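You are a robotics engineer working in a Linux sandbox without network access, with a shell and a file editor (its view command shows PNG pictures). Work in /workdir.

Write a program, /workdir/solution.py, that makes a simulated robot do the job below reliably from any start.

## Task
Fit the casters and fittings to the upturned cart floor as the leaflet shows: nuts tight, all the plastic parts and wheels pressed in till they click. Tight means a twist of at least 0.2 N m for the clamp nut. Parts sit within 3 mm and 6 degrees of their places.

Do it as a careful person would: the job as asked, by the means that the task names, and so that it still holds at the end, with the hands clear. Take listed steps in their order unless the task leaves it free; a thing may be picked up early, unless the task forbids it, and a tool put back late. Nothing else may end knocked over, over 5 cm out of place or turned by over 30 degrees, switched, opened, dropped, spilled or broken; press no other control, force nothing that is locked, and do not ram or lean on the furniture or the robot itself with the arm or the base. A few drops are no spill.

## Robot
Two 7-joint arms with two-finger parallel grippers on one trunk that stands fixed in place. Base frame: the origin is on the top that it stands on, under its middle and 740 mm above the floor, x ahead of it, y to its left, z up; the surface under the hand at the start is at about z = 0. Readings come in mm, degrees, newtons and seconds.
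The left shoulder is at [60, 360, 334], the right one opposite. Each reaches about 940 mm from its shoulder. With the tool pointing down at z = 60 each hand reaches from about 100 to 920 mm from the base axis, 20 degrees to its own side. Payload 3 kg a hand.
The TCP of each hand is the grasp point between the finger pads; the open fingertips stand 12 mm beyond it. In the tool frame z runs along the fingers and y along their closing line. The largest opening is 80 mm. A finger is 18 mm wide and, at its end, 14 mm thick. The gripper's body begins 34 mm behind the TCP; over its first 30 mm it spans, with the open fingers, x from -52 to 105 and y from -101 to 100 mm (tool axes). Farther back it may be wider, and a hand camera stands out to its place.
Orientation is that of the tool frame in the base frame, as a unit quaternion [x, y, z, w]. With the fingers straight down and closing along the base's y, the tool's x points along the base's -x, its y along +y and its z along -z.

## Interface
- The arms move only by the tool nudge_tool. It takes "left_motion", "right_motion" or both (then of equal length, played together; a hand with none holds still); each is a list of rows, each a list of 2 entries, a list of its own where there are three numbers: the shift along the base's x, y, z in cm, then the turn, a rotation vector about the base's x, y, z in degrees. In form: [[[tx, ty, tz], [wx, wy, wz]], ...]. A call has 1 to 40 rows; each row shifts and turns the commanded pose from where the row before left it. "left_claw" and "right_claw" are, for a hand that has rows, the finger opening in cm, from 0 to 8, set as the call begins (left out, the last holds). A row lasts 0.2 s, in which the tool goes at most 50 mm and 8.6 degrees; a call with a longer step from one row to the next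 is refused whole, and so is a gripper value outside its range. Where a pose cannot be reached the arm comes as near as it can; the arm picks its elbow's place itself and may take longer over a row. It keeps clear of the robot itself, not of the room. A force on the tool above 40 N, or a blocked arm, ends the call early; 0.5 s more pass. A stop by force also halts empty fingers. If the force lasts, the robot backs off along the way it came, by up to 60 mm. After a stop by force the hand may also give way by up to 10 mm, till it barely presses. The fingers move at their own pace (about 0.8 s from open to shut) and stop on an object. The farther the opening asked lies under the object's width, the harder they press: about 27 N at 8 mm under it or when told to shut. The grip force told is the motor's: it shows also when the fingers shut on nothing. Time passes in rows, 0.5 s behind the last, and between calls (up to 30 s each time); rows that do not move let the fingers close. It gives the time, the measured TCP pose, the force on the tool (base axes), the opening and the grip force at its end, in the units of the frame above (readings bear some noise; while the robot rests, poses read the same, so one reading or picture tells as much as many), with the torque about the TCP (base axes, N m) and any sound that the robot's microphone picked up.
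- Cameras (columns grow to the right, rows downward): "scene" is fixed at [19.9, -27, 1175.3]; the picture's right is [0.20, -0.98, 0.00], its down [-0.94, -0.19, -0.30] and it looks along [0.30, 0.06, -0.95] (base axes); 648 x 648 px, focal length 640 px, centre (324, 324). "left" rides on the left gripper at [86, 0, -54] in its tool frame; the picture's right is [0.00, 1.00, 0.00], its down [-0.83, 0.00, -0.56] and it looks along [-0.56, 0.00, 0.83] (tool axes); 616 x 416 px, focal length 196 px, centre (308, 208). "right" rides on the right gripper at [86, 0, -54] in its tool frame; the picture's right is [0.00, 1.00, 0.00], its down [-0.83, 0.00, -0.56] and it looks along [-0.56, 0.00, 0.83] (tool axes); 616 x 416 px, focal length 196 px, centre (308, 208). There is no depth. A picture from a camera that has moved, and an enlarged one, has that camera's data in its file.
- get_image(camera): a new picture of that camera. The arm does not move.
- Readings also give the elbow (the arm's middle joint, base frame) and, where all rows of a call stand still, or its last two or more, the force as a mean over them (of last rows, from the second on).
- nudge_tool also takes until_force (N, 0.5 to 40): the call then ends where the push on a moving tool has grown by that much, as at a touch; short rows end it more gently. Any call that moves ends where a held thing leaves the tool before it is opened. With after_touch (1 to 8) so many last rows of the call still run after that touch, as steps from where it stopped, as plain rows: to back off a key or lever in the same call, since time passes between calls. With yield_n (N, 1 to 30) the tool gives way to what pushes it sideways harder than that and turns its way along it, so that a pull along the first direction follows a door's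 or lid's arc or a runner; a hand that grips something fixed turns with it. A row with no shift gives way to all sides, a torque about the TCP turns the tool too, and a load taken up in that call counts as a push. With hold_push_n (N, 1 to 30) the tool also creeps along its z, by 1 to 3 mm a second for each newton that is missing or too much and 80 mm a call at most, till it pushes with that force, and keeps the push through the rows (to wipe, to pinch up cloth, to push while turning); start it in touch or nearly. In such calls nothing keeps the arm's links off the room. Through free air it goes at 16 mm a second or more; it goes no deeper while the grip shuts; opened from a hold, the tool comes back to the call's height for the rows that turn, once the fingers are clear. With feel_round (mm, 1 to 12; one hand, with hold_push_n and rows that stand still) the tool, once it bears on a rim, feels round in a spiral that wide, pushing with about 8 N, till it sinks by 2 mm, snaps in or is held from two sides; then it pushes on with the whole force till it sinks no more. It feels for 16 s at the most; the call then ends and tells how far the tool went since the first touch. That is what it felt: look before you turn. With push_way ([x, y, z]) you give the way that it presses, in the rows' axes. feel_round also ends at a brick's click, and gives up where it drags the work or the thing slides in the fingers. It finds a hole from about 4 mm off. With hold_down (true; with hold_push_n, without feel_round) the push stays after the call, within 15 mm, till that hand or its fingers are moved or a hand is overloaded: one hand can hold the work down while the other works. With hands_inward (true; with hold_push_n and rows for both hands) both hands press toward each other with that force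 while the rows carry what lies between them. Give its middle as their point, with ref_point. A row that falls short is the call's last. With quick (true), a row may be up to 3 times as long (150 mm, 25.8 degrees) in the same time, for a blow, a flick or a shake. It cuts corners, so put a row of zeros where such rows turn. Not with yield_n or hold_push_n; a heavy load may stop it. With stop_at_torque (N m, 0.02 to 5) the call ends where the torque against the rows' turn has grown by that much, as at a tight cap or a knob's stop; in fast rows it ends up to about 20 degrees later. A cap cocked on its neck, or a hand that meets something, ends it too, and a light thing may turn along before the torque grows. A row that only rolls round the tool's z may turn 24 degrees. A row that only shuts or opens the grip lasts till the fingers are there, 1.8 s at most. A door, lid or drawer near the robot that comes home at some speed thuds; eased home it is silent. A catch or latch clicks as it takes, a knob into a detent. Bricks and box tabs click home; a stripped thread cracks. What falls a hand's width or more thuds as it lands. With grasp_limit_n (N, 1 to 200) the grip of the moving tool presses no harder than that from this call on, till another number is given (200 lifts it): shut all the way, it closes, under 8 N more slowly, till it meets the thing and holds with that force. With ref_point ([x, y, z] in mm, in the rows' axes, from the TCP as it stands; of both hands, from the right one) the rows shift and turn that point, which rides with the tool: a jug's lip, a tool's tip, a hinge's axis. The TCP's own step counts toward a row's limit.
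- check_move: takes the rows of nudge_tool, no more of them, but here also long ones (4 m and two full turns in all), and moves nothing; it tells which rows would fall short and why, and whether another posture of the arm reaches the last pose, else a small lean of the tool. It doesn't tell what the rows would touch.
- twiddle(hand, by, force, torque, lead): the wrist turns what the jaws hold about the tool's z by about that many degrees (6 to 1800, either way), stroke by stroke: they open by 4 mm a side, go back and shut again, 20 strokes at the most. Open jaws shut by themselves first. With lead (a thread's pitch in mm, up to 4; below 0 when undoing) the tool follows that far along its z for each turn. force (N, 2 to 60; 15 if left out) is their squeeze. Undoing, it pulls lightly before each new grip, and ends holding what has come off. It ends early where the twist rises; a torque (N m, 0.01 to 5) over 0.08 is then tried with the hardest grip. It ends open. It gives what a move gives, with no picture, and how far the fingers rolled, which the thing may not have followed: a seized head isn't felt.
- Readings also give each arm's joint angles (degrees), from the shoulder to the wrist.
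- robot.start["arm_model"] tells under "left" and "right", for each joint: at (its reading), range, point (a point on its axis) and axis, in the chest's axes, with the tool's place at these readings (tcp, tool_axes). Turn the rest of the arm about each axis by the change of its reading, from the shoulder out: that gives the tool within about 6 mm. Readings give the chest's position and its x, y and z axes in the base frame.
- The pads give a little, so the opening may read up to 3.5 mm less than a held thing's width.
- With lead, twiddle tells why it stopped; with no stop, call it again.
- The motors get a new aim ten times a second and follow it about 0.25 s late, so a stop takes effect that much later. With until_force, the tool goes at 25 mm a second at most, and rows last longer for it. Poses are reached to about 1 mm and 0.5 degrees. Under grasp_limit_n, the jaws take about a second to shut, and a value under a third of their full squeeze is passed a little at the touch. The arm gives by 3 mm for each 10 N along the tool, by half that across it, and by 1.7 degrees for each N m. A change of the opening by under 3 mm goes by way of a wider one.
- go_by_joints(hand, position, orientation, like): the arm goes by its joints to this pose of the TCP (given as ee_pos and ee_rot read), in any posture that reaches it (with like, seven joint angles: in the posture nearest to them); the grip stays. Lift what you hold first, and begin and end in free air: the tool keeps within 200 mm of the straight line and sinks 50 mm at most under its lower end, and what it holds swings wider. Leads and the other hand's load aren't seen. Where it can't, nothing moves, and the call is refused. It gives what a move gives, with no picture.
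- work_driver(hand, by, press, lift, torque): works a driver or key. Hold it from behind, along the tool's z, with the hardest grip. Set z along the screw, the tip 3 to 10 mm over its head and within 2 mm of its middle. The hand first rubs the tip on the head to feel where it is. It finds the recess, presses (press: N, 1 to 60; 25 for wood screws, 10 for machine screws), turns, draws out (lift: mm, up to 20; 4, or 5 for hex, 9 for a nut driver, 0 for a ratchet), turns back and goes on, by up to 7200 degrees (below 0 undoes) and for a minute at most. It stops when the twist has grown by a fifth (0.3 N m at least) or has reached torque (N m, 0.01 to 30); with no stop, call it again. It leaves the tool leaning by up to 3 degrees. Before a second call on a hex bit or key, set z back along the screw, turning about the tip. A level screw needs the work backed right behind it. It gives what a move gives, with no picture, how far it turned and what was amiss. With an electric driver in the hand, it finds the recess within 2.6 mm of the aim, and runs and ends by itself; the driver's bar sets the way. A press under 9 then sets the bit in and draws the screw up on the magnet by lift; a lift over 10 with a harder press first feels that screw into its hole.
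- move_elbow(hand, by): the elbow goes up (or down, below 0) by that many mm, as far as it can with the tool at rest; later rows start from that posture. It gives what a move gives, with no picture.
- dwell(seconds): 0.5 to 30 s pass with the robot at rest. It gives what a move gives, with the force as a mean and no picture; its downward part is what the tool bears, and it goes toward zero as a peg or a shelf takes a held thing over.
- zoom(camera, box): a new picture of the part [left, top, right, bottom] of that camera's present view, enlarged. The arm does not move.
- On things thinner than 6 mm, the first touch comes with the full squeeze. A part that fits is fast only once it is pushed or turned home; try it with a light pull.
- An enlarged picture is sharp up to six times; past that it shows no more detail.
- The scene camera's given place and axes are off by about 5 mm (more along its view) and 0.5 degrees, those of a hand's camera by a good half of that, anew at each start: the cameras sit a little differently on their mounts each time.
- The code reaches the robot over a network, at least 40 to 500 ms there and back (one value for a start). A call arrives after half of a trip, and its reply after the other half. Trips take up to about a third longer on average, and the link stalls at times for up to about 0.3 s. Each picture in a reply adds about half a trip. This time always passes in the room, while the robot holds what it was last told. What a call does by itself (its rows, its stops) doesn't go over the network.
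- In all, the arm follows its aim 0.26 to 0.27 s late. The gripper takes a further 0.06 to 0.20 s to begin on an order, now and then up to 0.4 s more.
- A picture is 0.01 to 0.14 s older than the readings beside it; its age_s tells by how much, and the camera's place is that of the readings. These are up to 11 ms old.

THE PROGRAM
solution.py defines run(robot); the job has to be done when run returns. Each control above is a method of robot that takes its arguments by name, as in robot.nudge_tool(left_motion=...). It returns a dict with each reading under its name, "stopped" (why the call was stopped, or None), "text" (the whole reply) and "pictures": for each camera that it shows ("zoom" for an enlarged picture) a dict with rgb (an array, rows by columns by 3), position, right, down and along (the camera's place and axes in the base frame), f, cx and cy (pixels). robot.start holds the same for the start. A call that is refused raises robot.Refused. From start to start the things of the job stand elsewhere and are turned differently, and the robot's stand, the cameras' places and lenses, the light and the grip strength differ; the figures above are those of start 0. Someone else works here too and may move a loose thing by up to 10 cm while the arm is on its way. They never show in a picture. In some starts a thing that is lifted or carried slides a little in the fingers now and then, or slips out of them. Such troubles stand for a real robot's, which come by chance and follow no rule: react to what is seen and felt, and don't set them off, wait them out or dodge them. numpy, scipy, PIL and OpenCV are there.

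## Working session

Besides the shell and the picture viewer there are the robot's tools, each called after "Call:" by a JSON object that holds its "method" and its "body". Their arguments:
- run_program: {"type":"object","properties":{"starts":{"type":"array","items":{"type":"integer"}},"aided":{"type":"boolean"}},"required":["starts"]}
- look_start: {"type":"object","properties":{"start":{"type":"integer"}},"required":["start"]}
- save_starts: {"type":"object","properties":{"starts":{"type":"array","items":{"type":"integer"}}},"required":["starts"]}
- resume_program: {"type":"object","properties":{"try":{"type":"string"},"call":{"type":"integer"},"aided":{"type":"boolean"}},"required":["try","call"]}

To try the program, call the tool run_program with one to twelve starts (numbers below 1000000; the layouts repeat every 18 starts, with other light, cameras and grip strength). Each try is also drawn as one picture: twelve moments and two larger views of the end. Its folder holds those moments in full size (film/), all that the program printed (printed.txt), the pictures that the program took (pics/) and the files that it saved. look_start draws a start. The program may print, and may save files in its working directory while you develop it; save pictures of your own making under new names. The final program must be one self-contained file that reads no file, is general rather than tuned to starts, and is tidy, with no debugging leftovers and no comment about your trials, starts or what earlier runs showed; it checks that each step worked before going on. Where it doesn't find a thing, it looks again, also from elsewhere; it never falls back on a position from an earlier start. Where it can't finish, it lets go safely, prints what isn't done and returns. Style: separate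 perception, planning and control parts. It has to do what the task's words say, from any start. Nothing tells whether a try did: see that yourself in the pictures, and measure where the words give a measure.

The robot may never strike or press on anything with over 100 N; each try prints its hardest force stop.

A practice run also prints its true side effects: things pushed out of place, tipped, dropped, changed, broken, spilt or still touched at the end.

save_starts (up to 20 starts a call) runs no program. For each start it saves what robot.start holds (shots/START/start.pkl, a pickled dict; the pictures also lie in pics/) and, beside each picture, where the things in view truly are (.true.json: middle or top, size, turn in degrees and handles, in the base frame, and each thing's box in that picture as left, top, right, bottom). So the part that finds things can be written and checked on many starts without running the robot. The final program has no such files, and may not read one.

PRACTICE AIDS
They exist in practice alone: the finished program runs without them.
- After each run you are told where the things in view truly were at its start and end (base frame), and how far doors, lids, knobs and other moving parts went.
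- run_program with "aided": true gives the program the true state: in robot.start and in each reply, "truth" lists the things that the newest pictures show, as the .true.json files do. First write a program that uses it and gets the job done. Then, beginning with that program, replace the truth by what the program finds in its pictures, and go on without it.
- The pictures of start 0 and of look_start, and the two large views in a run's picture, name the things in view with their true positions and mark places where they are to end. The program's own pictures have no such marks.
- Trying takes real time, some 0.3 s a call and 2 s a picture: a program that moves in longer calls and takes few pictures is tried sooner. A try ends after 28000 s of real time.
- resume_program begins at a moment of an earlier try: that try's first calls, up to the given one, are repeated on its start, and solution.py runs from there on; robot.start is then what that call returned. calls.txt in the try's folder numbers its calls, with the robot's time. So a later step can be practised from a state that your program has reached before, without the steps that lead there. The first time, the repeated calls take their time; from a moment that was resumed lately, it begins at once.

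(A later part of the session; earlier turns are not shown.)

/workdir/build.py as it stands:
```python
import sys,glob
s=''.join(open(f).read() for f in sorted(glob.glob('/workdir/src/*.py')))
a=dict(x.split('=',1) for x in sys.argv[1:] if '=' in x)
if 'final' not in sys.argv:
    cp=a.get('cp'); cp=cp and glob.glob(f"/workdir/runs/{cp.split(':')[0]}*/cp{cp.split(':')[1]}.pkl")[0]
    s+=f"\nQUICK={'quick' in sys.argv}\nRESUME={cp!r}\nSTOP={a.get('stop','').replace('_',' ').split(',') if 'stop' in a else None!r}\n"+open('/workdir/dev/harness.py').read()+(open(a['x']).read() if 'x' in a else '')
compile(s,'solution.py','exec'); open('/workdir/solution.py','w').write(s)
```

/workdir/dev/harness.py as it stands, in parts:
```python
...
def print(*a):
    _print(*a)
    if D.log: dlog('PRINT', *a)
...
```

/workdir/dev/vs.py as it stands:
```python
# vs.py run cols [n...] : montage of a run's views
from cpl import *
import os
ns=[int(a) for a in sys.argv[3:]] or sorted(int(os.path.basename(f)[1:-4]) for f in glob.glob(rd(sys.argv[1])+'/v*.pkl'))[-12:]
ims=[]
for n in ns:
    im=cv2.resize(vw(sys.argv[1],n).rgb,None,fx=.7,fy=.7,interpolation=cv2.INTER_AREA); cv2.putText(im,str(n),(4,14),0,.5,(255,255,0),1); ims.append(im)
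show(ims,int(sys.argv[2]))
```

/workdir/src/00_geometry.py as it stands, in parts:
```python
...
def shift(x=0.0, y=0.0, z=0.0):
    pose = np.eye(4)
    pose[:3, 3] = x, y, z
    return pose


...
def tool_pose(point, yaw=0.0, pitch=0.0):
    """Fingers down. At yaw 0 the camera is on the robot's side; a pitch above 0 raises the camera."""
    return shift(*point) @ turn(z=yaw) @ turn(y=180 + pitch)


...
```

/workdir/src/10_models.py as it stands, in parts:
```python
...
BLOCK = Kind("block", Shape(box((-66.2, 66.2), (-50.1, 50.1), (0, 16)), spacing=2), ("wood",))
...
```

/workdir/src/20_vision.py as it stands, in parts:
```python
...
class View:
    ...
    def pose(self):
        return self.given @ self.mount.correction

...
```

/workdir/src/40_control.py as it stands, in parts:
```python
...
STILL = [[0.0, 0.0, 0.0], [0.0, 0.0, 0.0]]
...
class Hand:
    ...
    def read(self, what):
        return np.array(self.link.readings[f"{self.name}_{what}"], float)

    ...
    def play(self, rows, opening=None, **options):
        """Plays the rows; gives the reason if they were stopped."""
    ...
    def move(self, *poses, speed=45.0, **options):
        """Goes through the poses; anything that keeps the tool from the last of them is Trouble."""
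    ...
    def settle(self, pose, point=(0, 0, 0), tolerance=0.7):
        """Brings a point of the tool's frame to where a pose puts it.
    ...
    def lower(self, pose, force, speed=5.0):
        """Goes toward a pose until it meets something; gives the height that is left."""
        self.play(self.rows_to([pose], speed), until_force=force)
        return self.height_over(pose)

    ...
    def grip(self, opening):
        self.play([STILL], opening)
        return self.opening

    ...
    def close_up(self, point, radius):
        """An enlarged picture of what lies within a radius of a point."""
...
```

```bash
cd /workdir; cat > dev/e_pull.py <<'E'
def experiment(job):
    hand = job.hands['right']; job.link.readings = RS; job.active='right'
    B = next(t.pose for t in job.things if t.kind is BLOCK); C = np.array([510.2,-254.0,0])
    def say(t): print(t, (hand.pose[:3,3]-P0).round(1), f'{hand.yaw:.0f}', 'F', hand.read('contact_force'), 'M', hand.read('moment'), hand.opening)
    hand.grip(32)
    T = tool_pose(C+[0,0,31.0], 0)
    hand.move(shift(z=9)@T); hand.move(T, speed=2, until_force=5); hand.settle(T)
    P0 = hand.pose[:3,3]; hand.grip(0); say('grip')
    for i in range(8):
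        s=hand.play([[[0,.1*(-1)**i,0],[0,0,0]]]*16, hold_push_n=9, push_way=[0,0,1], until_force=34); say(f'sl{i} {s and s[:70]}')
        if hand.pose[2,3]>P0[2]+14: break
    hand.close_up(C+[0,0,20],50)
    raise SystemExit
_run = run
def run(robot):
    global RS
    RS = robot.start; _run(robot)
E
python build.py quick cp=023_start3:166 x=dev/e_pull.py
```

```text
(no output)
```

Call:
{"method": "resume_program", "body": {"try": "024_start3", "call": 182}}

```text
start 3: the program ran to its end; ended at 551 s after 10 calls; force stops 0; side effects: none; picture: runs/029_start3/film.png
truly, at the start (base frame, mm): axle rail middle [400.0, 418.0, 7.0], turned -91.0 degrees; axle rail middle [272.0, 623.0, 7.0], turned -168.0 degrees; caster fork middle [182.0, 366.0, 20.0], turned 168.0 degrees; caster fork middle [231.0, 241.0, 20.0], turned -65.0 degrees; caster fork middle [256.0, 367.0, 20.0], turned -20.0 degrees; caster fork middle [521.0, 453.0, 20.0], turned 57.0 degrees; canister ring middle [433.0, -113.0, 14.0], turned -68.0 degrees; door catch middle [571.0, -198.0, 13.0], turned 2.0 degrees; door catch middle [656.0, -196.0, 13.0], turned -114.0 degrees; pivot bush middle [510.0, -254.0, 20.0], turned 78.0 degrees; pivot bush middle [189.0, -209.0, 9.0], turned 58.0 degrees; clamp nut middle [72.0, -63.0, 11.0], turned -176.0 degrees; clamp nut middle [219.0, 22.0, 11.0], turned 180.0 degrees; clamp nut middle [197.0, -150.0, 11.0], turned -11.0 degrees; clamp nut middle [313.0, -355.0, 11.0], turned 109.0 degrees; small wheel middle [241.0, 107.0, 25.0], turned -39.0 degrees
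truly, at the end (base frame, mm): axle rail middle [400.0, 418.0, 7.0], turned -91.0 degrees; axle rail middle [272.0, 623.0, 7.0], turned -168.0 degrees; caster fork middle [231.0, 241.0, 20.0], turned -65.0 degrees; caster fork middle [256.0, 367.0, 20.0], turned -20.0 degrees; caster fork middle [521.0, 453.0, 20.0], turned 57.0 degrees; canister ring middle [427.0, 96.0, 23.0], turned -83.0 degrees; door catch middle [309.0, 132.0, 20.0], turned 91.0 degrees; door catch middle [309.0, 60.0, 20.0], turned 90.0 degrees; pivot bush middle [510.0, -250.0, 20.0], turned 74.0 degrees; pivot bush middle [189.0, -209.0, 9.0], turned 58.0 degrees; clamp nut middle [72.0, -63.0, 11.0], turned -176.0 degrees; clamp nut middle [219.0, 22.0, 11.0], turned 180.0 degrees; clamp nut middle [197.0, -150.0, 11.0], turned -11.0 degrees; clamp nut middle [313.0, -355.0, 11.0], turned 109.0 degrees; small wheel middle [241.0, 107.0, 25.0], turned -39.0 degrees; small wheel middle [630.0, -370.0, 25.0], turned -7.0 degrees
grip [ 0.  -0.4  0. ] -0 F [-0.3  0.8 -0.9] M [-0.01  0.   -0.04] 16.8
sl0 None [-0.4  2.4  1.3] -1 F [  5.1 -31.7  -9.1] M [-0.45 -0.05  0.04] 17.8
sl1 None [-0.4  1.6  3.8] 0 F [ 1.4  4.2 -6.1] M [0.01 0.   0.02] 16.8
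sl2 None [-0.4  4.8  5.5] -1 F [  3.2 -24.3  -8.6] M [-0.35 -0.04  0.02] 17.6
sl3 stopped in row 5 (right hand): the held thing left the tool; the comma [-0.6 13.1 15.7] -0 F [0.  0.1 0.5] M [ 0.01 -0.01  0.02] 0.0
fitted 3 calls 176 sim 550 real 13
```

```bash
cd /workdir; cat > dev/e_pull.py <<'E'
def experiment(job):
    hand = job.hands['right']; job.link.readings = RS; job.active='right'
    B = next(t.pose for t in job.things if t.kind is BLOCK); C = np.array([510.2,-254.0,0])
    def say(t): print(t, (hand.pose[:3,3]-P0).round(1), 'F', hand.read('contact_force'), hand.opening)
    hand.grip(32); hand.move(shift(z=20)@hand.pose)
    T = tool_pose(C+[0,-26,38.5], 0)
    hand.move(shift(z=20)@T, opening=0);hand.play([STILL]*4); hand.move(T, speed=2, until_force=5); hand.settle(T)
    P0 = hand.pose[:3,3]
    hand.play([[[0,.2,0],[0,0,0]]]*8)
    for i in range(14):
        s=hand.play([[[0,.1,0],[0,0,0]]]*3+[STILL]*2); say(f'push{i}')
        if i%2: hand.close_up(C+[0,0,20],35)
        if s: print(s); break
    hand.move(shift(0,-8,0)@hand.pose); hand.close_up(C+[0,0,20],35)
    hand.move(shift(0,0,30)@hand.pose); hand.close_up(C+[0,0,20],50)
    raise SystemExit
_run = run
def run(robot):
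    global RS
    RS = robot.start; _run(robot)
E
python build.py quick cp=023_start3:166 x=dev/e_pull.py
```

```text
(no output)
```

Call:
{"method": "resume_program", "body": {"try": "024_start3", "call": 182}}

```text
start 3: the program ran to its end; ended at 557 s after 19 calls; force stops 1, the hardest at 45 N; side effects: none; picture: runs/030_start3/film.png
truly, at the start (base frame, mm): axle rail middle [400.0, 418.0, 7.0], turned -91.0 degrees; axle rail middle [272.0, 623.0, 7.0], turned -168.0 degrees; caster fork middle [182.0, 366.0, 20.0], turned 168.0 degrees; caster fork middle [231.0, 241.0, 20.0], turned -65.0 degrees; caster fork middle [256.0, 367.0, 20.0], turned -20.0 degrees; caster fork middle [521.0, 453.0, 20.0], turned 57.0 degrees; canister ring middle [433.0, -113.0, 14.0], turned -68.0 degrees; door catch middle [571.0, -198.0, 13.0], turned 2.0 degrees; door catch middle [656.0, -196.0, 13.0], turned -114.0 degrees; pivot bush middle [510.0, -254.0, 20.0], turned 78.0 degrees; pivot bush middle [189.0, -209.0, 9.0], turned 58.0 degrees; clamp nut middle [72.0, -63.0, 11.0], turned -176.0 degrees; clamp nut middle [219.0, 22.0, 11.0], turned 180.0 degrees; clamp nut middle [197.0, -150.0, 11.0], turned -11.0 degrees; clamp nut middle [313.0, -355.0, 11.0], turned 109.0 degrees; small wheel middle [241.0, 107.0, 25.0], turned -39.0 degrees
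truly, at the end (base frame, mm): axle rail middle [400.0, 418.0, 7.0], turned -91.0 degrees; axle rail middle [272.0, 623.0, 7.0], turned -168.0 degrees; caster fork middle [231.0, 241.0, 20.0], turned -65.0 degrees; caster fork middle [256.0, 367.0, 20.0], turned -20.0 degrees; caster fork middle [521.0, 453.0, 20.0], turned 57.0 degrees; canister ring middle [427.0, 96.0, 23.0], turned -83.0 degrees; door catch middle [309.0, 132.0, 20.0], turned 91.0 degrees; door catch middle [309.0, 60.0, 20.0], turned 90.0 degrees; pivot bush middle [510.0, -248.0, 22.0], turned 74.0 degrees; pivot bush middle [189.0, -209.0, 9.0], turned 58.0 degrees; clamp nut middle [72.0, -63.0, 11.0], turned -176.0 degrees; clamp nut middle [219.0, 22.0, 11.0], turned 180.0 degrees; clamp nut middle [197.0, -150.0, 11.0], turned -11.0 degrees; clamp nut middle [313.0, -355.0, 11.0], turned 109.0 degrees; small wheel middle [241.0, 107.0, 25.0], turned -39.0 degrees; small wheel middle [630.0, -370.0, 25.0], turned -7.0 degrees
push0 [-0.3 11.   1.5] F [ -0.9 -22.8   8.3] 0.0
push1 [-0.2 12.6  2.1] F [ -3.9 -26.5   9.4] 0.0
push2 [-0.3 14.4  2.8] F [ -3.7 -29.3  11.9] 0.0
push3 [-0.4 16.1  3.2] F [ -3.9 -30.4  12.6] 0.0
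push4 [-0.1 18.3  3.6] F [ -6.8 -32.4  15. ] 0.0
push5 [ 0.  14.9  5.7] F [-1.  -4.   2.9] 0.5
stopped in row 4 (right hand): the force on the tool passed its limit at 45 N (the readings are from after the stop); the commanded pose is now the measured one
fitted 3 calls 185 sim 556 real 19
```

```bash
cd /workdir/dev; python vs.py 030_start3 3
```

```text
(no output)
```

View /workdir/view/a.png

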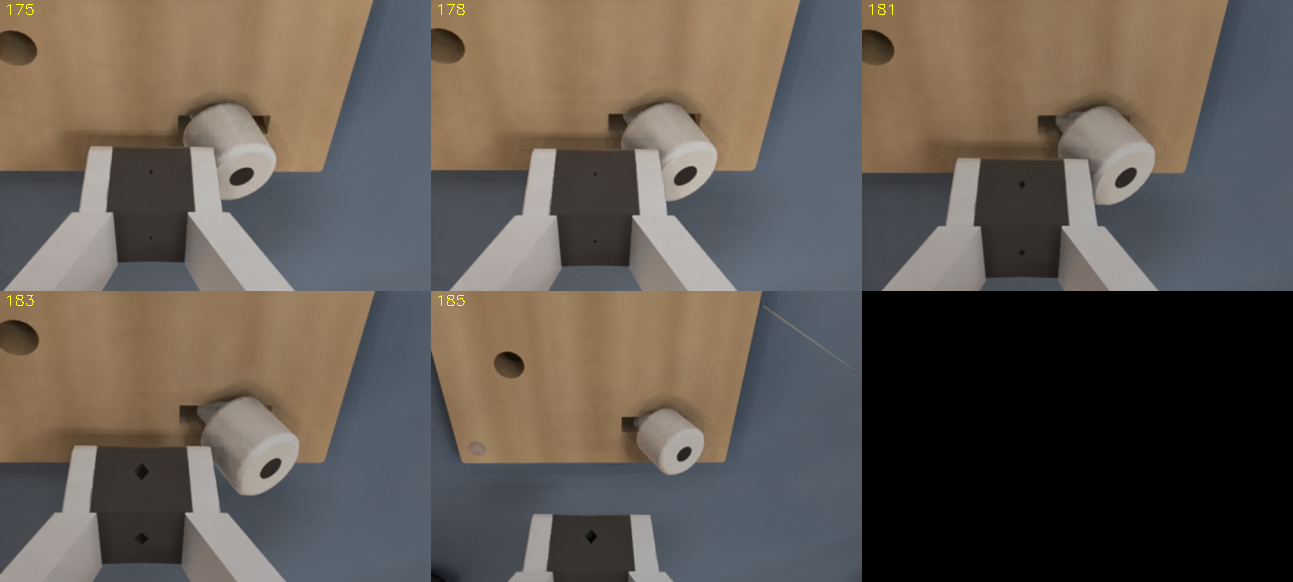

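```bash
cd /workdir; cat > dev/e_pull.py <<'E'
def experiment(job):
    hand = job.hands['right']; job.link.readings = RS; job.active='right'
    B = next(t.pose for t in job.things if t.kind is BLOCK); C = np.array([510.2,-254.0,0])
    def say(t): print(t, (hand.pose[:3,3]-P0).round(1), 'F', hand.read('contact_force'), hand.opening)
    hand.grip(32); hand.move(shift(z=20)@hand.pose)
    T = tool_pose(C+[0,-26,39.5], 0)
    hand.move(shift(z=20)@T, opening=0);hand.play([STILL]*4); hand.move(T, speed=2, until_force=5); hand.settle(T)
    P0 = hand.pose[:3,3]
    hand.lower(shift(0,30,0)@T, 30, speed=1); say('first')
    hand.move(shift(0,3,0)@T); hand.close_up(C+[0,0,20],35)
    T = shift(0,0,-9.5)@T; hand.move(T, speed=2, until_force=5)
    hand.lower(shift(0,30,0)@T, 15, speed=1); say('touch')
    for i in range(10):
        s=hand.play([[[0,.1,.05],[0,0,0]]]*2+[STILL]*2); say(f'push{i}')
        if i%2: hand.close_up(C+[0,0,20],35)
        if s: print(s); break
    hand.move(shift(0,-8,0)@hand.pose); hand.close_up(C+[0,0,20],35)
    hand.move(shift(0,0,30)@hand.pose); hand.close_up(C+[0,0,20],50)
    raise SystemExit
_run = run
def run(robot):
    global RS
    RS = robot.start; _run(robot)
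E
python build.py quick cp=023_start3:166 x=dev/e_pull.py
```

```text
(no output)
```

Call:
{"method": "resume_program", "body": {"try": "024_start3", "call": 182}}

```text
start 3: the program ran to its end; ended at 575 s after 27 calls; force stops 0; side effects: none; picture: runs/031_start3/film.png
truly, at the start (base frame, mm): axle rail middle [400.0, 418.0, 7.0], turned -91.0 degrees; axle rail middle [272.0, 623.0, 7.0], turned -168.0 degrees; caster fork middle [182.0, 366.0, 20.0], turned 168.0 degrees; caster fork middle [231.0, 241.0, 20.0], turned -65.0 degrees; caster fork middle [256.0, 367.0, 20.0], turned -20.0 degrees; caster fork middle [521.0, 453.0, 20.0], turned 57.0 degrees; canister ring middle [433.0, -113.0, 14.0], turned -68.0 degrees; door catch middle [571.0, -198.0, 13.0], turned 2.0 degrees; door catch middle [656.0, -196.0, 13.0], turned -114.0 degrees; pivot bush middle [510.0, -254.0, 20.0], turned 78.0 degrees; pivot bush middle [189.0, -209.0, 9.0], turned 58.0 degrees; clamp nut middle [72.0, -63.0, 11.0], turned -176.0 degrees; clamp nut middle [219.0, 22.0, 11.0], turned 180.0 degrees; clamp nut middle [197.0, -150.0, 11.0], turned -11.0 degrees; clamp nut middle [313.0, -355.0, 11.0], turned 109.0 degrees; small wheel middle [241.0, 107.0, 25.0], turned -39.0 degrees
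truly, at the end (base frame, mm): axle rail middle [400.0, 418.0, 7.0], turned -91.0 degrees; axle rail middle [272.0, 623.0, 7.0], turned -168.0 degrees; caster fork middle [231.0, 241.0, 20.0], turned -65.0 degrees; caster fork middle [256.0, 367.0, 20.0], turned -20.0 degrees; caster fork middle [521.0, 453.0, 20.0], turned 57.0 degrees; canister ring middle [427.0, 96.0, 23.0], turned -83.0 degrees; door catch middle [309.0, 132.0, 20.0], turned 91.0 degrees; door catch middle [309.0, 60.0, 20.0], turned 90.0 degrees; pivot bush middle [510.0, -246.0, 22.0], turned 71.0 degrees; pivot bush middle [189.0, -209.0, 9.0], turned 58.0 degrees; clamp nut middle [72.0, -63.0, 11.0], turned -176.0 degrees; clamp nut middle [219.0, 22.0, 11.0], turned 180.0 degrees; clamp nut middle [197.0, -150.0, 11.0], turned -11.0 degrees; clamp nut middle [313.0, -355.0, 11.0], turned 109.0 degrees; small wheel middle [241.0, 107.0, 25.0], turned -39.0 degrees; small wheel middle [630.0, -370.0, 25.0], turned -7.0 degrees
first [-0.2  9.6  1.6] F [-1.3 -7.3  5. ] 0.0
touch [-0.1  6.9 -9.6] F [-0.1 -3.8  0.9] 0.0
push0 [-0.2  7.6 -9.3] F [ 0.7 -6.7 -0.9] 0.0
push1 [-0.1  8.1 -9. ] F [ 0.5 -9.4 -3.3] 0.0
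push2 [-0.1  9.1 -8.7] F [ -1.1 -13.6  -2.6] 0.0
push3 [-0.1  9.7 -8.4] F [  1.7 -16.9  -4.5] 0.0
push4 [-0.1 10.5 -7.6] F [  0.6 -18.7  -4.3] 0.0
push5 [-0.4 11.5 -6.9] F [  2.3 -21.6  -6.7] 0.0
push6 [-0.2 13.  -6.1] F [  2.4 -23.3  -6.1] 0.0
push7 [-0.3 13.8 -5.5] F [  1.8 -26.4  -5.3] 0.0
push8 [-0.6 15.  -4.5] F [  4.9 -26.9  -7.5] 0.0
push9 [-0.6 15.9 -4. ] F [  3.2 -28.4  -8.4] 0.0
EXC Trouble("the right hand didn't get there: it fell short")
fitted 3 calls 193 sim 575 real 27
```

```bash
cd /workdir/dev; python vs.py 031_start3 4
```

```text
(no output)
```

View /workdir/view/a.png

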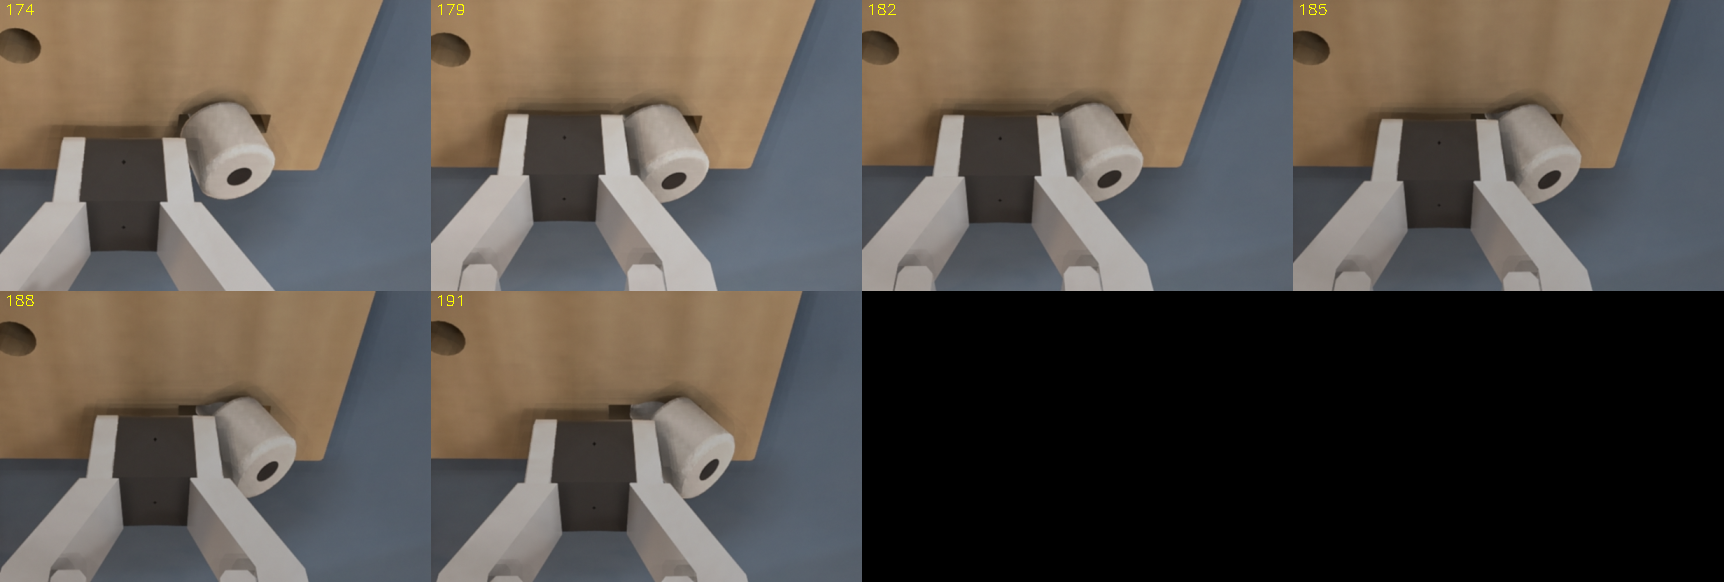

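```bash
cd /workdir; sed -i 's/for i in range(10):/hand.play([[[0,.1,.05],[0,0,0]]]*18)\n    for i in range(14):/; s/hand.move(shift(0,-8,0)@hand.pose); hand.close_up(C+\[0,0,20\],35)/hand.play([[[0,-1.5,0],[0,0,0]]])/' dev/e_pull.py; python build.py quick cp=023_start3:166 x=dev/e_pull.py
```

```text
(no output)
```

Call:
{"method": "resume_program", "body": {"try": "024_start3", "call": 182}}

```text
start 3: the program ran to its end; ended at 565 s after 18 calls; force stops 1, the hardest at 44 N; side effects: none; picture: runs/032_start3/film.png
truly, at the start (base frame, mm): axle rail middle [400.0, 418.0, 7.0], turned -91.0 degrees; axle rail middle [272.0, 623.0, 7.0], turned -168.0 degrees; caster fork middle [182.0, 366.0, 20.0], turned 168.0 degrees; caster fork middle [231.0, 241.0, 20.0], turned -65.0 degrees; caster fork middle [256.0, 367.0, 20.0], turned -20.0 degrees; caster fork middle [521.0, 453.0, 20.0], turned 57.0 degrees; canister ring middle [433.0, -113.0, 14.0], turned -68.0 degrees; door catch middle [571.0, -198.0, 13.0], turned 2.0 degrees; door catch middle [656.0, -196.0, 13.0], turned -114.0 degrees; pivot bush middle [510.0, -254.0, 20.0], turned 78.0 degrees; pivot bush middle [189.0, -209.0, 9.0], turned 58.0 degrees; clamp nut middle [72.0, -63.0, 11.0], turned -176.0 degrees; clamp nut middle [219.0, 22.0, 11.0], turned 180.0 degrees; clamp nut middle [197.0, -150.0, 11.0], turned -11.0 degrees; clamp nut middle [313.0, -355.0, 11.0], turned 109.0 degrees; small wheel middle [241.0, 107.0, 25.0], turned -39.0 degrees
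truly, at the end (base frame, mm): axle rail middle [400.0, 418.0, 7.0], turned -91.0 degrees; axle rail middle [272.0, 623.0, 7.0], turned -168.0 degrees; caster fork middle [231.0, 241.0, 20.0], turned -65.0 degrees; caster fork middle [256.0, 367.0, 20.0], turned -20.0 degrees; caster fork middle [521.0, 453.0, 20.0], turned 57.0 degrees; canister ring middle [427.0, 96.0, 23.0], turned -83.0 degrees; door catch middle [309.0, 132.0, 20.0], turned 91.0 degrees; door catch middle [309.0, 60.0, 20.0], turned 90.0 degrees; pivot bush middle [510.0, -249.0, 21.0], turned 74.0 degrees; pivot bush middle [189.0, -209.0, 9.0], turned 58.0 degrees; clamp nut middle [72.0, -63.0, 11.0], turned -176.0 degrees; clamp nut middle [219.0, 22.0, 11.0], turned 180.0 degrees; clamp nut middle [197.0, -150.0, 11.0], turned -11.0 degrees; clamp nut middle [313.0, -355.0, 11.0], turned 109.0 degrees; small wheel middle [241.0, 107.0, 25.0], turned -39.0 degrees; small wheel middle [630.0, -370.0, 25.0], turned -7.0 degrees
first [0.2 9.8 1.8] F [-1.3 -8.5  4.8] 0.0
touch [ -1.5   6.8 -10.5] F [-0.6 -3.   0.3] 0.0
push0 [-1.8 13.  -7.9] F [  2.6 -37.2 -13.3] 0.0
push1 [-1.8 10.7 -7. ] F [-2.2 -9.   4.7] 0.0
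stopped in row 3 (right hand): the force on the tool passed its limit at 44 N (the readings are from after the stop); the commanded pose is now the measured one
fitted 3 calls 184 sim 564 real 23
```

```bash
cd /workdir/dev; python vs.py 032_start3 4
```

```text
(no output)
```

View /workdir/view/a.png

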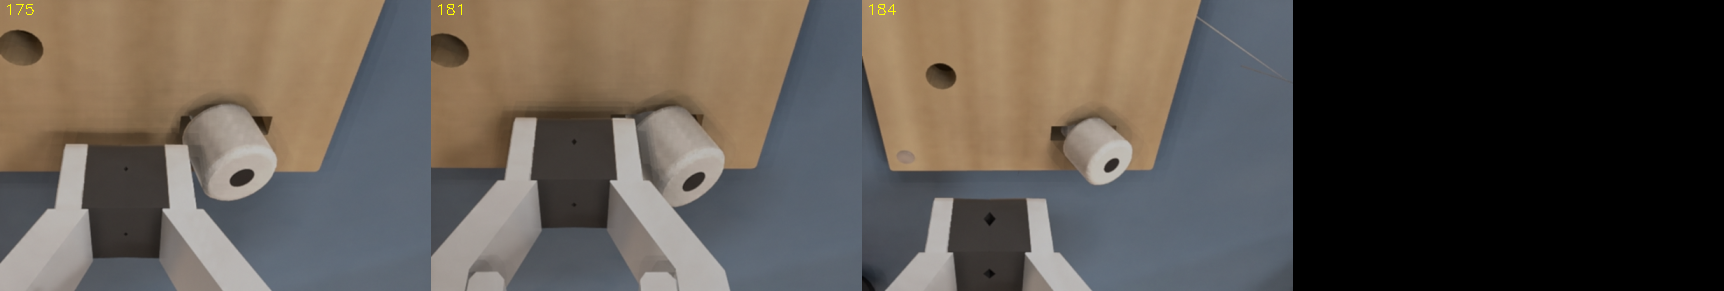

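```bash
cd /workdir; cp dev/e_pull.py dev/e_push2.py; cat > dev/e_pull.py <<'E'
def experiment(job):
    hand = job.hands['right']; job.link.readings = RS; job.active='right'
    B = next(t.pose for t in job.things if t.kind is BLOCK); C = np.array([510.2,-254.0,0])
    def say(t): print(t, (hand.pose[:3,3]-P0).round(1), 'F', hand.read('contact_force'), hand.opening)
    hand.grip(32)
    T = tool_pose(C+[0,0,30.5], 0)
    hand.move(shift(z=9)@T); hand.move(T, speed=2, until_force=5); hand.settle(T)
    P0 = hand.pose[:3,3]; hand.grip(0); say('grip'); hand.close_up(C+[0,0,20],30)
    for i in range(8):
        s=hand.play([STILL]*40, hold_push_n=10, push_way=[0,0,1]); say(f'sl{i} {s and s[:70]}')
        if i%2: hand.close_up(C+[0,0,20],30)
        if s or hand.pose[2,3]>P0[2]+14: break
    raise SystemExit
_run = run
def run(robot):
    global RS
    RS = robot.start; _run(robot)
E
python build.py quick cp=023_start3:166 x=dev/e_pull.py
```

```text
(no output)
```

Call:
{"method": "resume_program", "body": {"try": "024_start3", "call": 182}}

```text
start 3: the program ran to its end; ended at 610 s after 17 calls; force stops 0; side effects: cf bush0 is still touched; picture: runs/033_start3/film.png
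truly, at the start (base frame, mm): axle rail middle [400.0, 418.0, 7.0], turned -91.0 degrees; axle rail middle [272.0, 623.0, 7.0], turned -168.0 degrees; caster fork middle [182.0, 366.0, 20.0], turned 168.0 degrees; caster fork middle [231.0, 241.0, 20.0], turned -65.0 degrees; caster fork middle [256.0, 367.0, 20.0], turned -20.0 degrees; caster fork middle [521.0, 453.0, 20.0], turned 57.0 degrees; canister ring middle [433.0, -113.0, 14.0], turned -68.0 degrees; door catch middle [571.0, -198.0, 13.0], turned 2.0 degrees; door catch middle [656.0, -196.0, 13.0], turned -114.0 degrees; pivot bush middle [510.0, -254.0, 20.0], turned 78.0 degrees; pivot bush middle [189.0, -209.0, 9.0], turned 58.0 degrees; clamp nut middle [72.0, -63.0, 11.0], turned -176.0 degrees; clamp nut middle [219.0, 22.0, 11.0], turned 180.0 degrees; clamp nut middle [197.0, -150.0, 11.0], turned -11.0 degrees; clamp nut middle [313.0, -355.0, 11.0], turned 109.0 degrees; small wheel middle [241.0, 107.0, 25.0], turned -39.0 degrees
truly, at the end (base frame, mm): axle rail middle [400.0, 418.0, 7.0], turned -91.0 degrees; axle rail middle [272.0, 623.0, 7.0], turned -168.0 degrees; caster fork middle [231.0, 241.0, 20.0], turned -65.0 degrees; caster fork middle [256.0, 367.0, 20.0], turned -20.0 degrees; caster fork middle [521.0, 453.0, 20.0], turned 57.0 degrees; canister ring middle [427.0, 96.0, 23.0], turned -83.0 degrees; door catch middle [309.0, 132.0, 20.0], turned 91.0 degrees; door catch middle [309.0, 60.0, 20.0], turned 90.0 degrees; pivot bush middle [510.0, -254.0, 25.0], turned 76.0 degrees; pivot bush middle [189.0, -209.0, 9.0], turned 58.0 degrees; clamp nut middle [72.0, -63.0, 11.0], turned -176.0 degrees; clamp nut middle [219.0, 22.0, 11.0], turned 180.0 degrees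; clamp nut middle [197.0, -150.0, 11.0], turned -11.0 degrees; clamp nut middle [313.0, -355.0, 11.0], turned 109.0 degrees; small wheel middle [241.0, 107.0, 25.0], turned -39.0 degrees; small wheel middle [630.0, -370.0, 25.0], turned -7.0 degrees
grip [-0.1 -0.1  0. ] F [-0.2 -0.9  0.4] 16.9
sl0 None [-0.3  0.4  0.6] F [ 1.9  0.3 -8. ] 16.9
sl1 None [-0.2  0.2  1.4] F [ 0.2  0.7 -8.8] 16.9
sl2 None [-0.5  0.3  2.2] F [  2.8   0.8 -11.7] 16.9
sl3 None [-0.3  0.5  2.8] F [ 1.  -0.7 -9.7] 16.9
sl4 None [-0.1  0.3  3.5] F [  2.1   0.2 -11.9] 16.9
sl5 None [-0.4  0.3  4.4] F [ 0.5  0.5 -9.1] 16.9
sl6 None [-0.4  0.3  5.1] F [  1.1   0.  -12.5] 16.9
sl7 None [-0.2  0.4  5.7] F [ 1.4  0.3 -8.9] 16.9
fitted 3 calls 183 sim 609 real 63
```

```bash
cd /workdir && wc -l src/*.py && cat build.py
```

```text
   190 src/00_geometry.py
   216 src/10_models.py
   479 src/20_vision.py
   417 src/30_planning.py
   160 src/40_control.py
   476 src/50_job.py
  1938 total
import sys,glob
s=''.join(open(f).read() for f in sorted(glob.glob('/workdir/src/*.py')))
a=dict(x.split('=',1) for x in sys.argv[1:] if '=' in x)
if 'final' not in sys.argv:
    cp=a.get('cp'); cp=cp and glob.glob(f"/workdir/runs/{cp.split(':')[0]}*/cp{cp.split(':')[1]}.pkl")[0]
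    s+=f"\nQUICK={'quick' in sys.argv}\nRESUME={cp!r}\nSTOP={a.get('stop','').replace('_',' ').split(',') if 'stop' in a else None!r}\n"+open('/workdir/dev/harness.py').read()+(open(a['x']).read() if 'x' in a else '')
compile(s,'solution.py','exec'); open('/workdir/solution.py','w').write(s)
```

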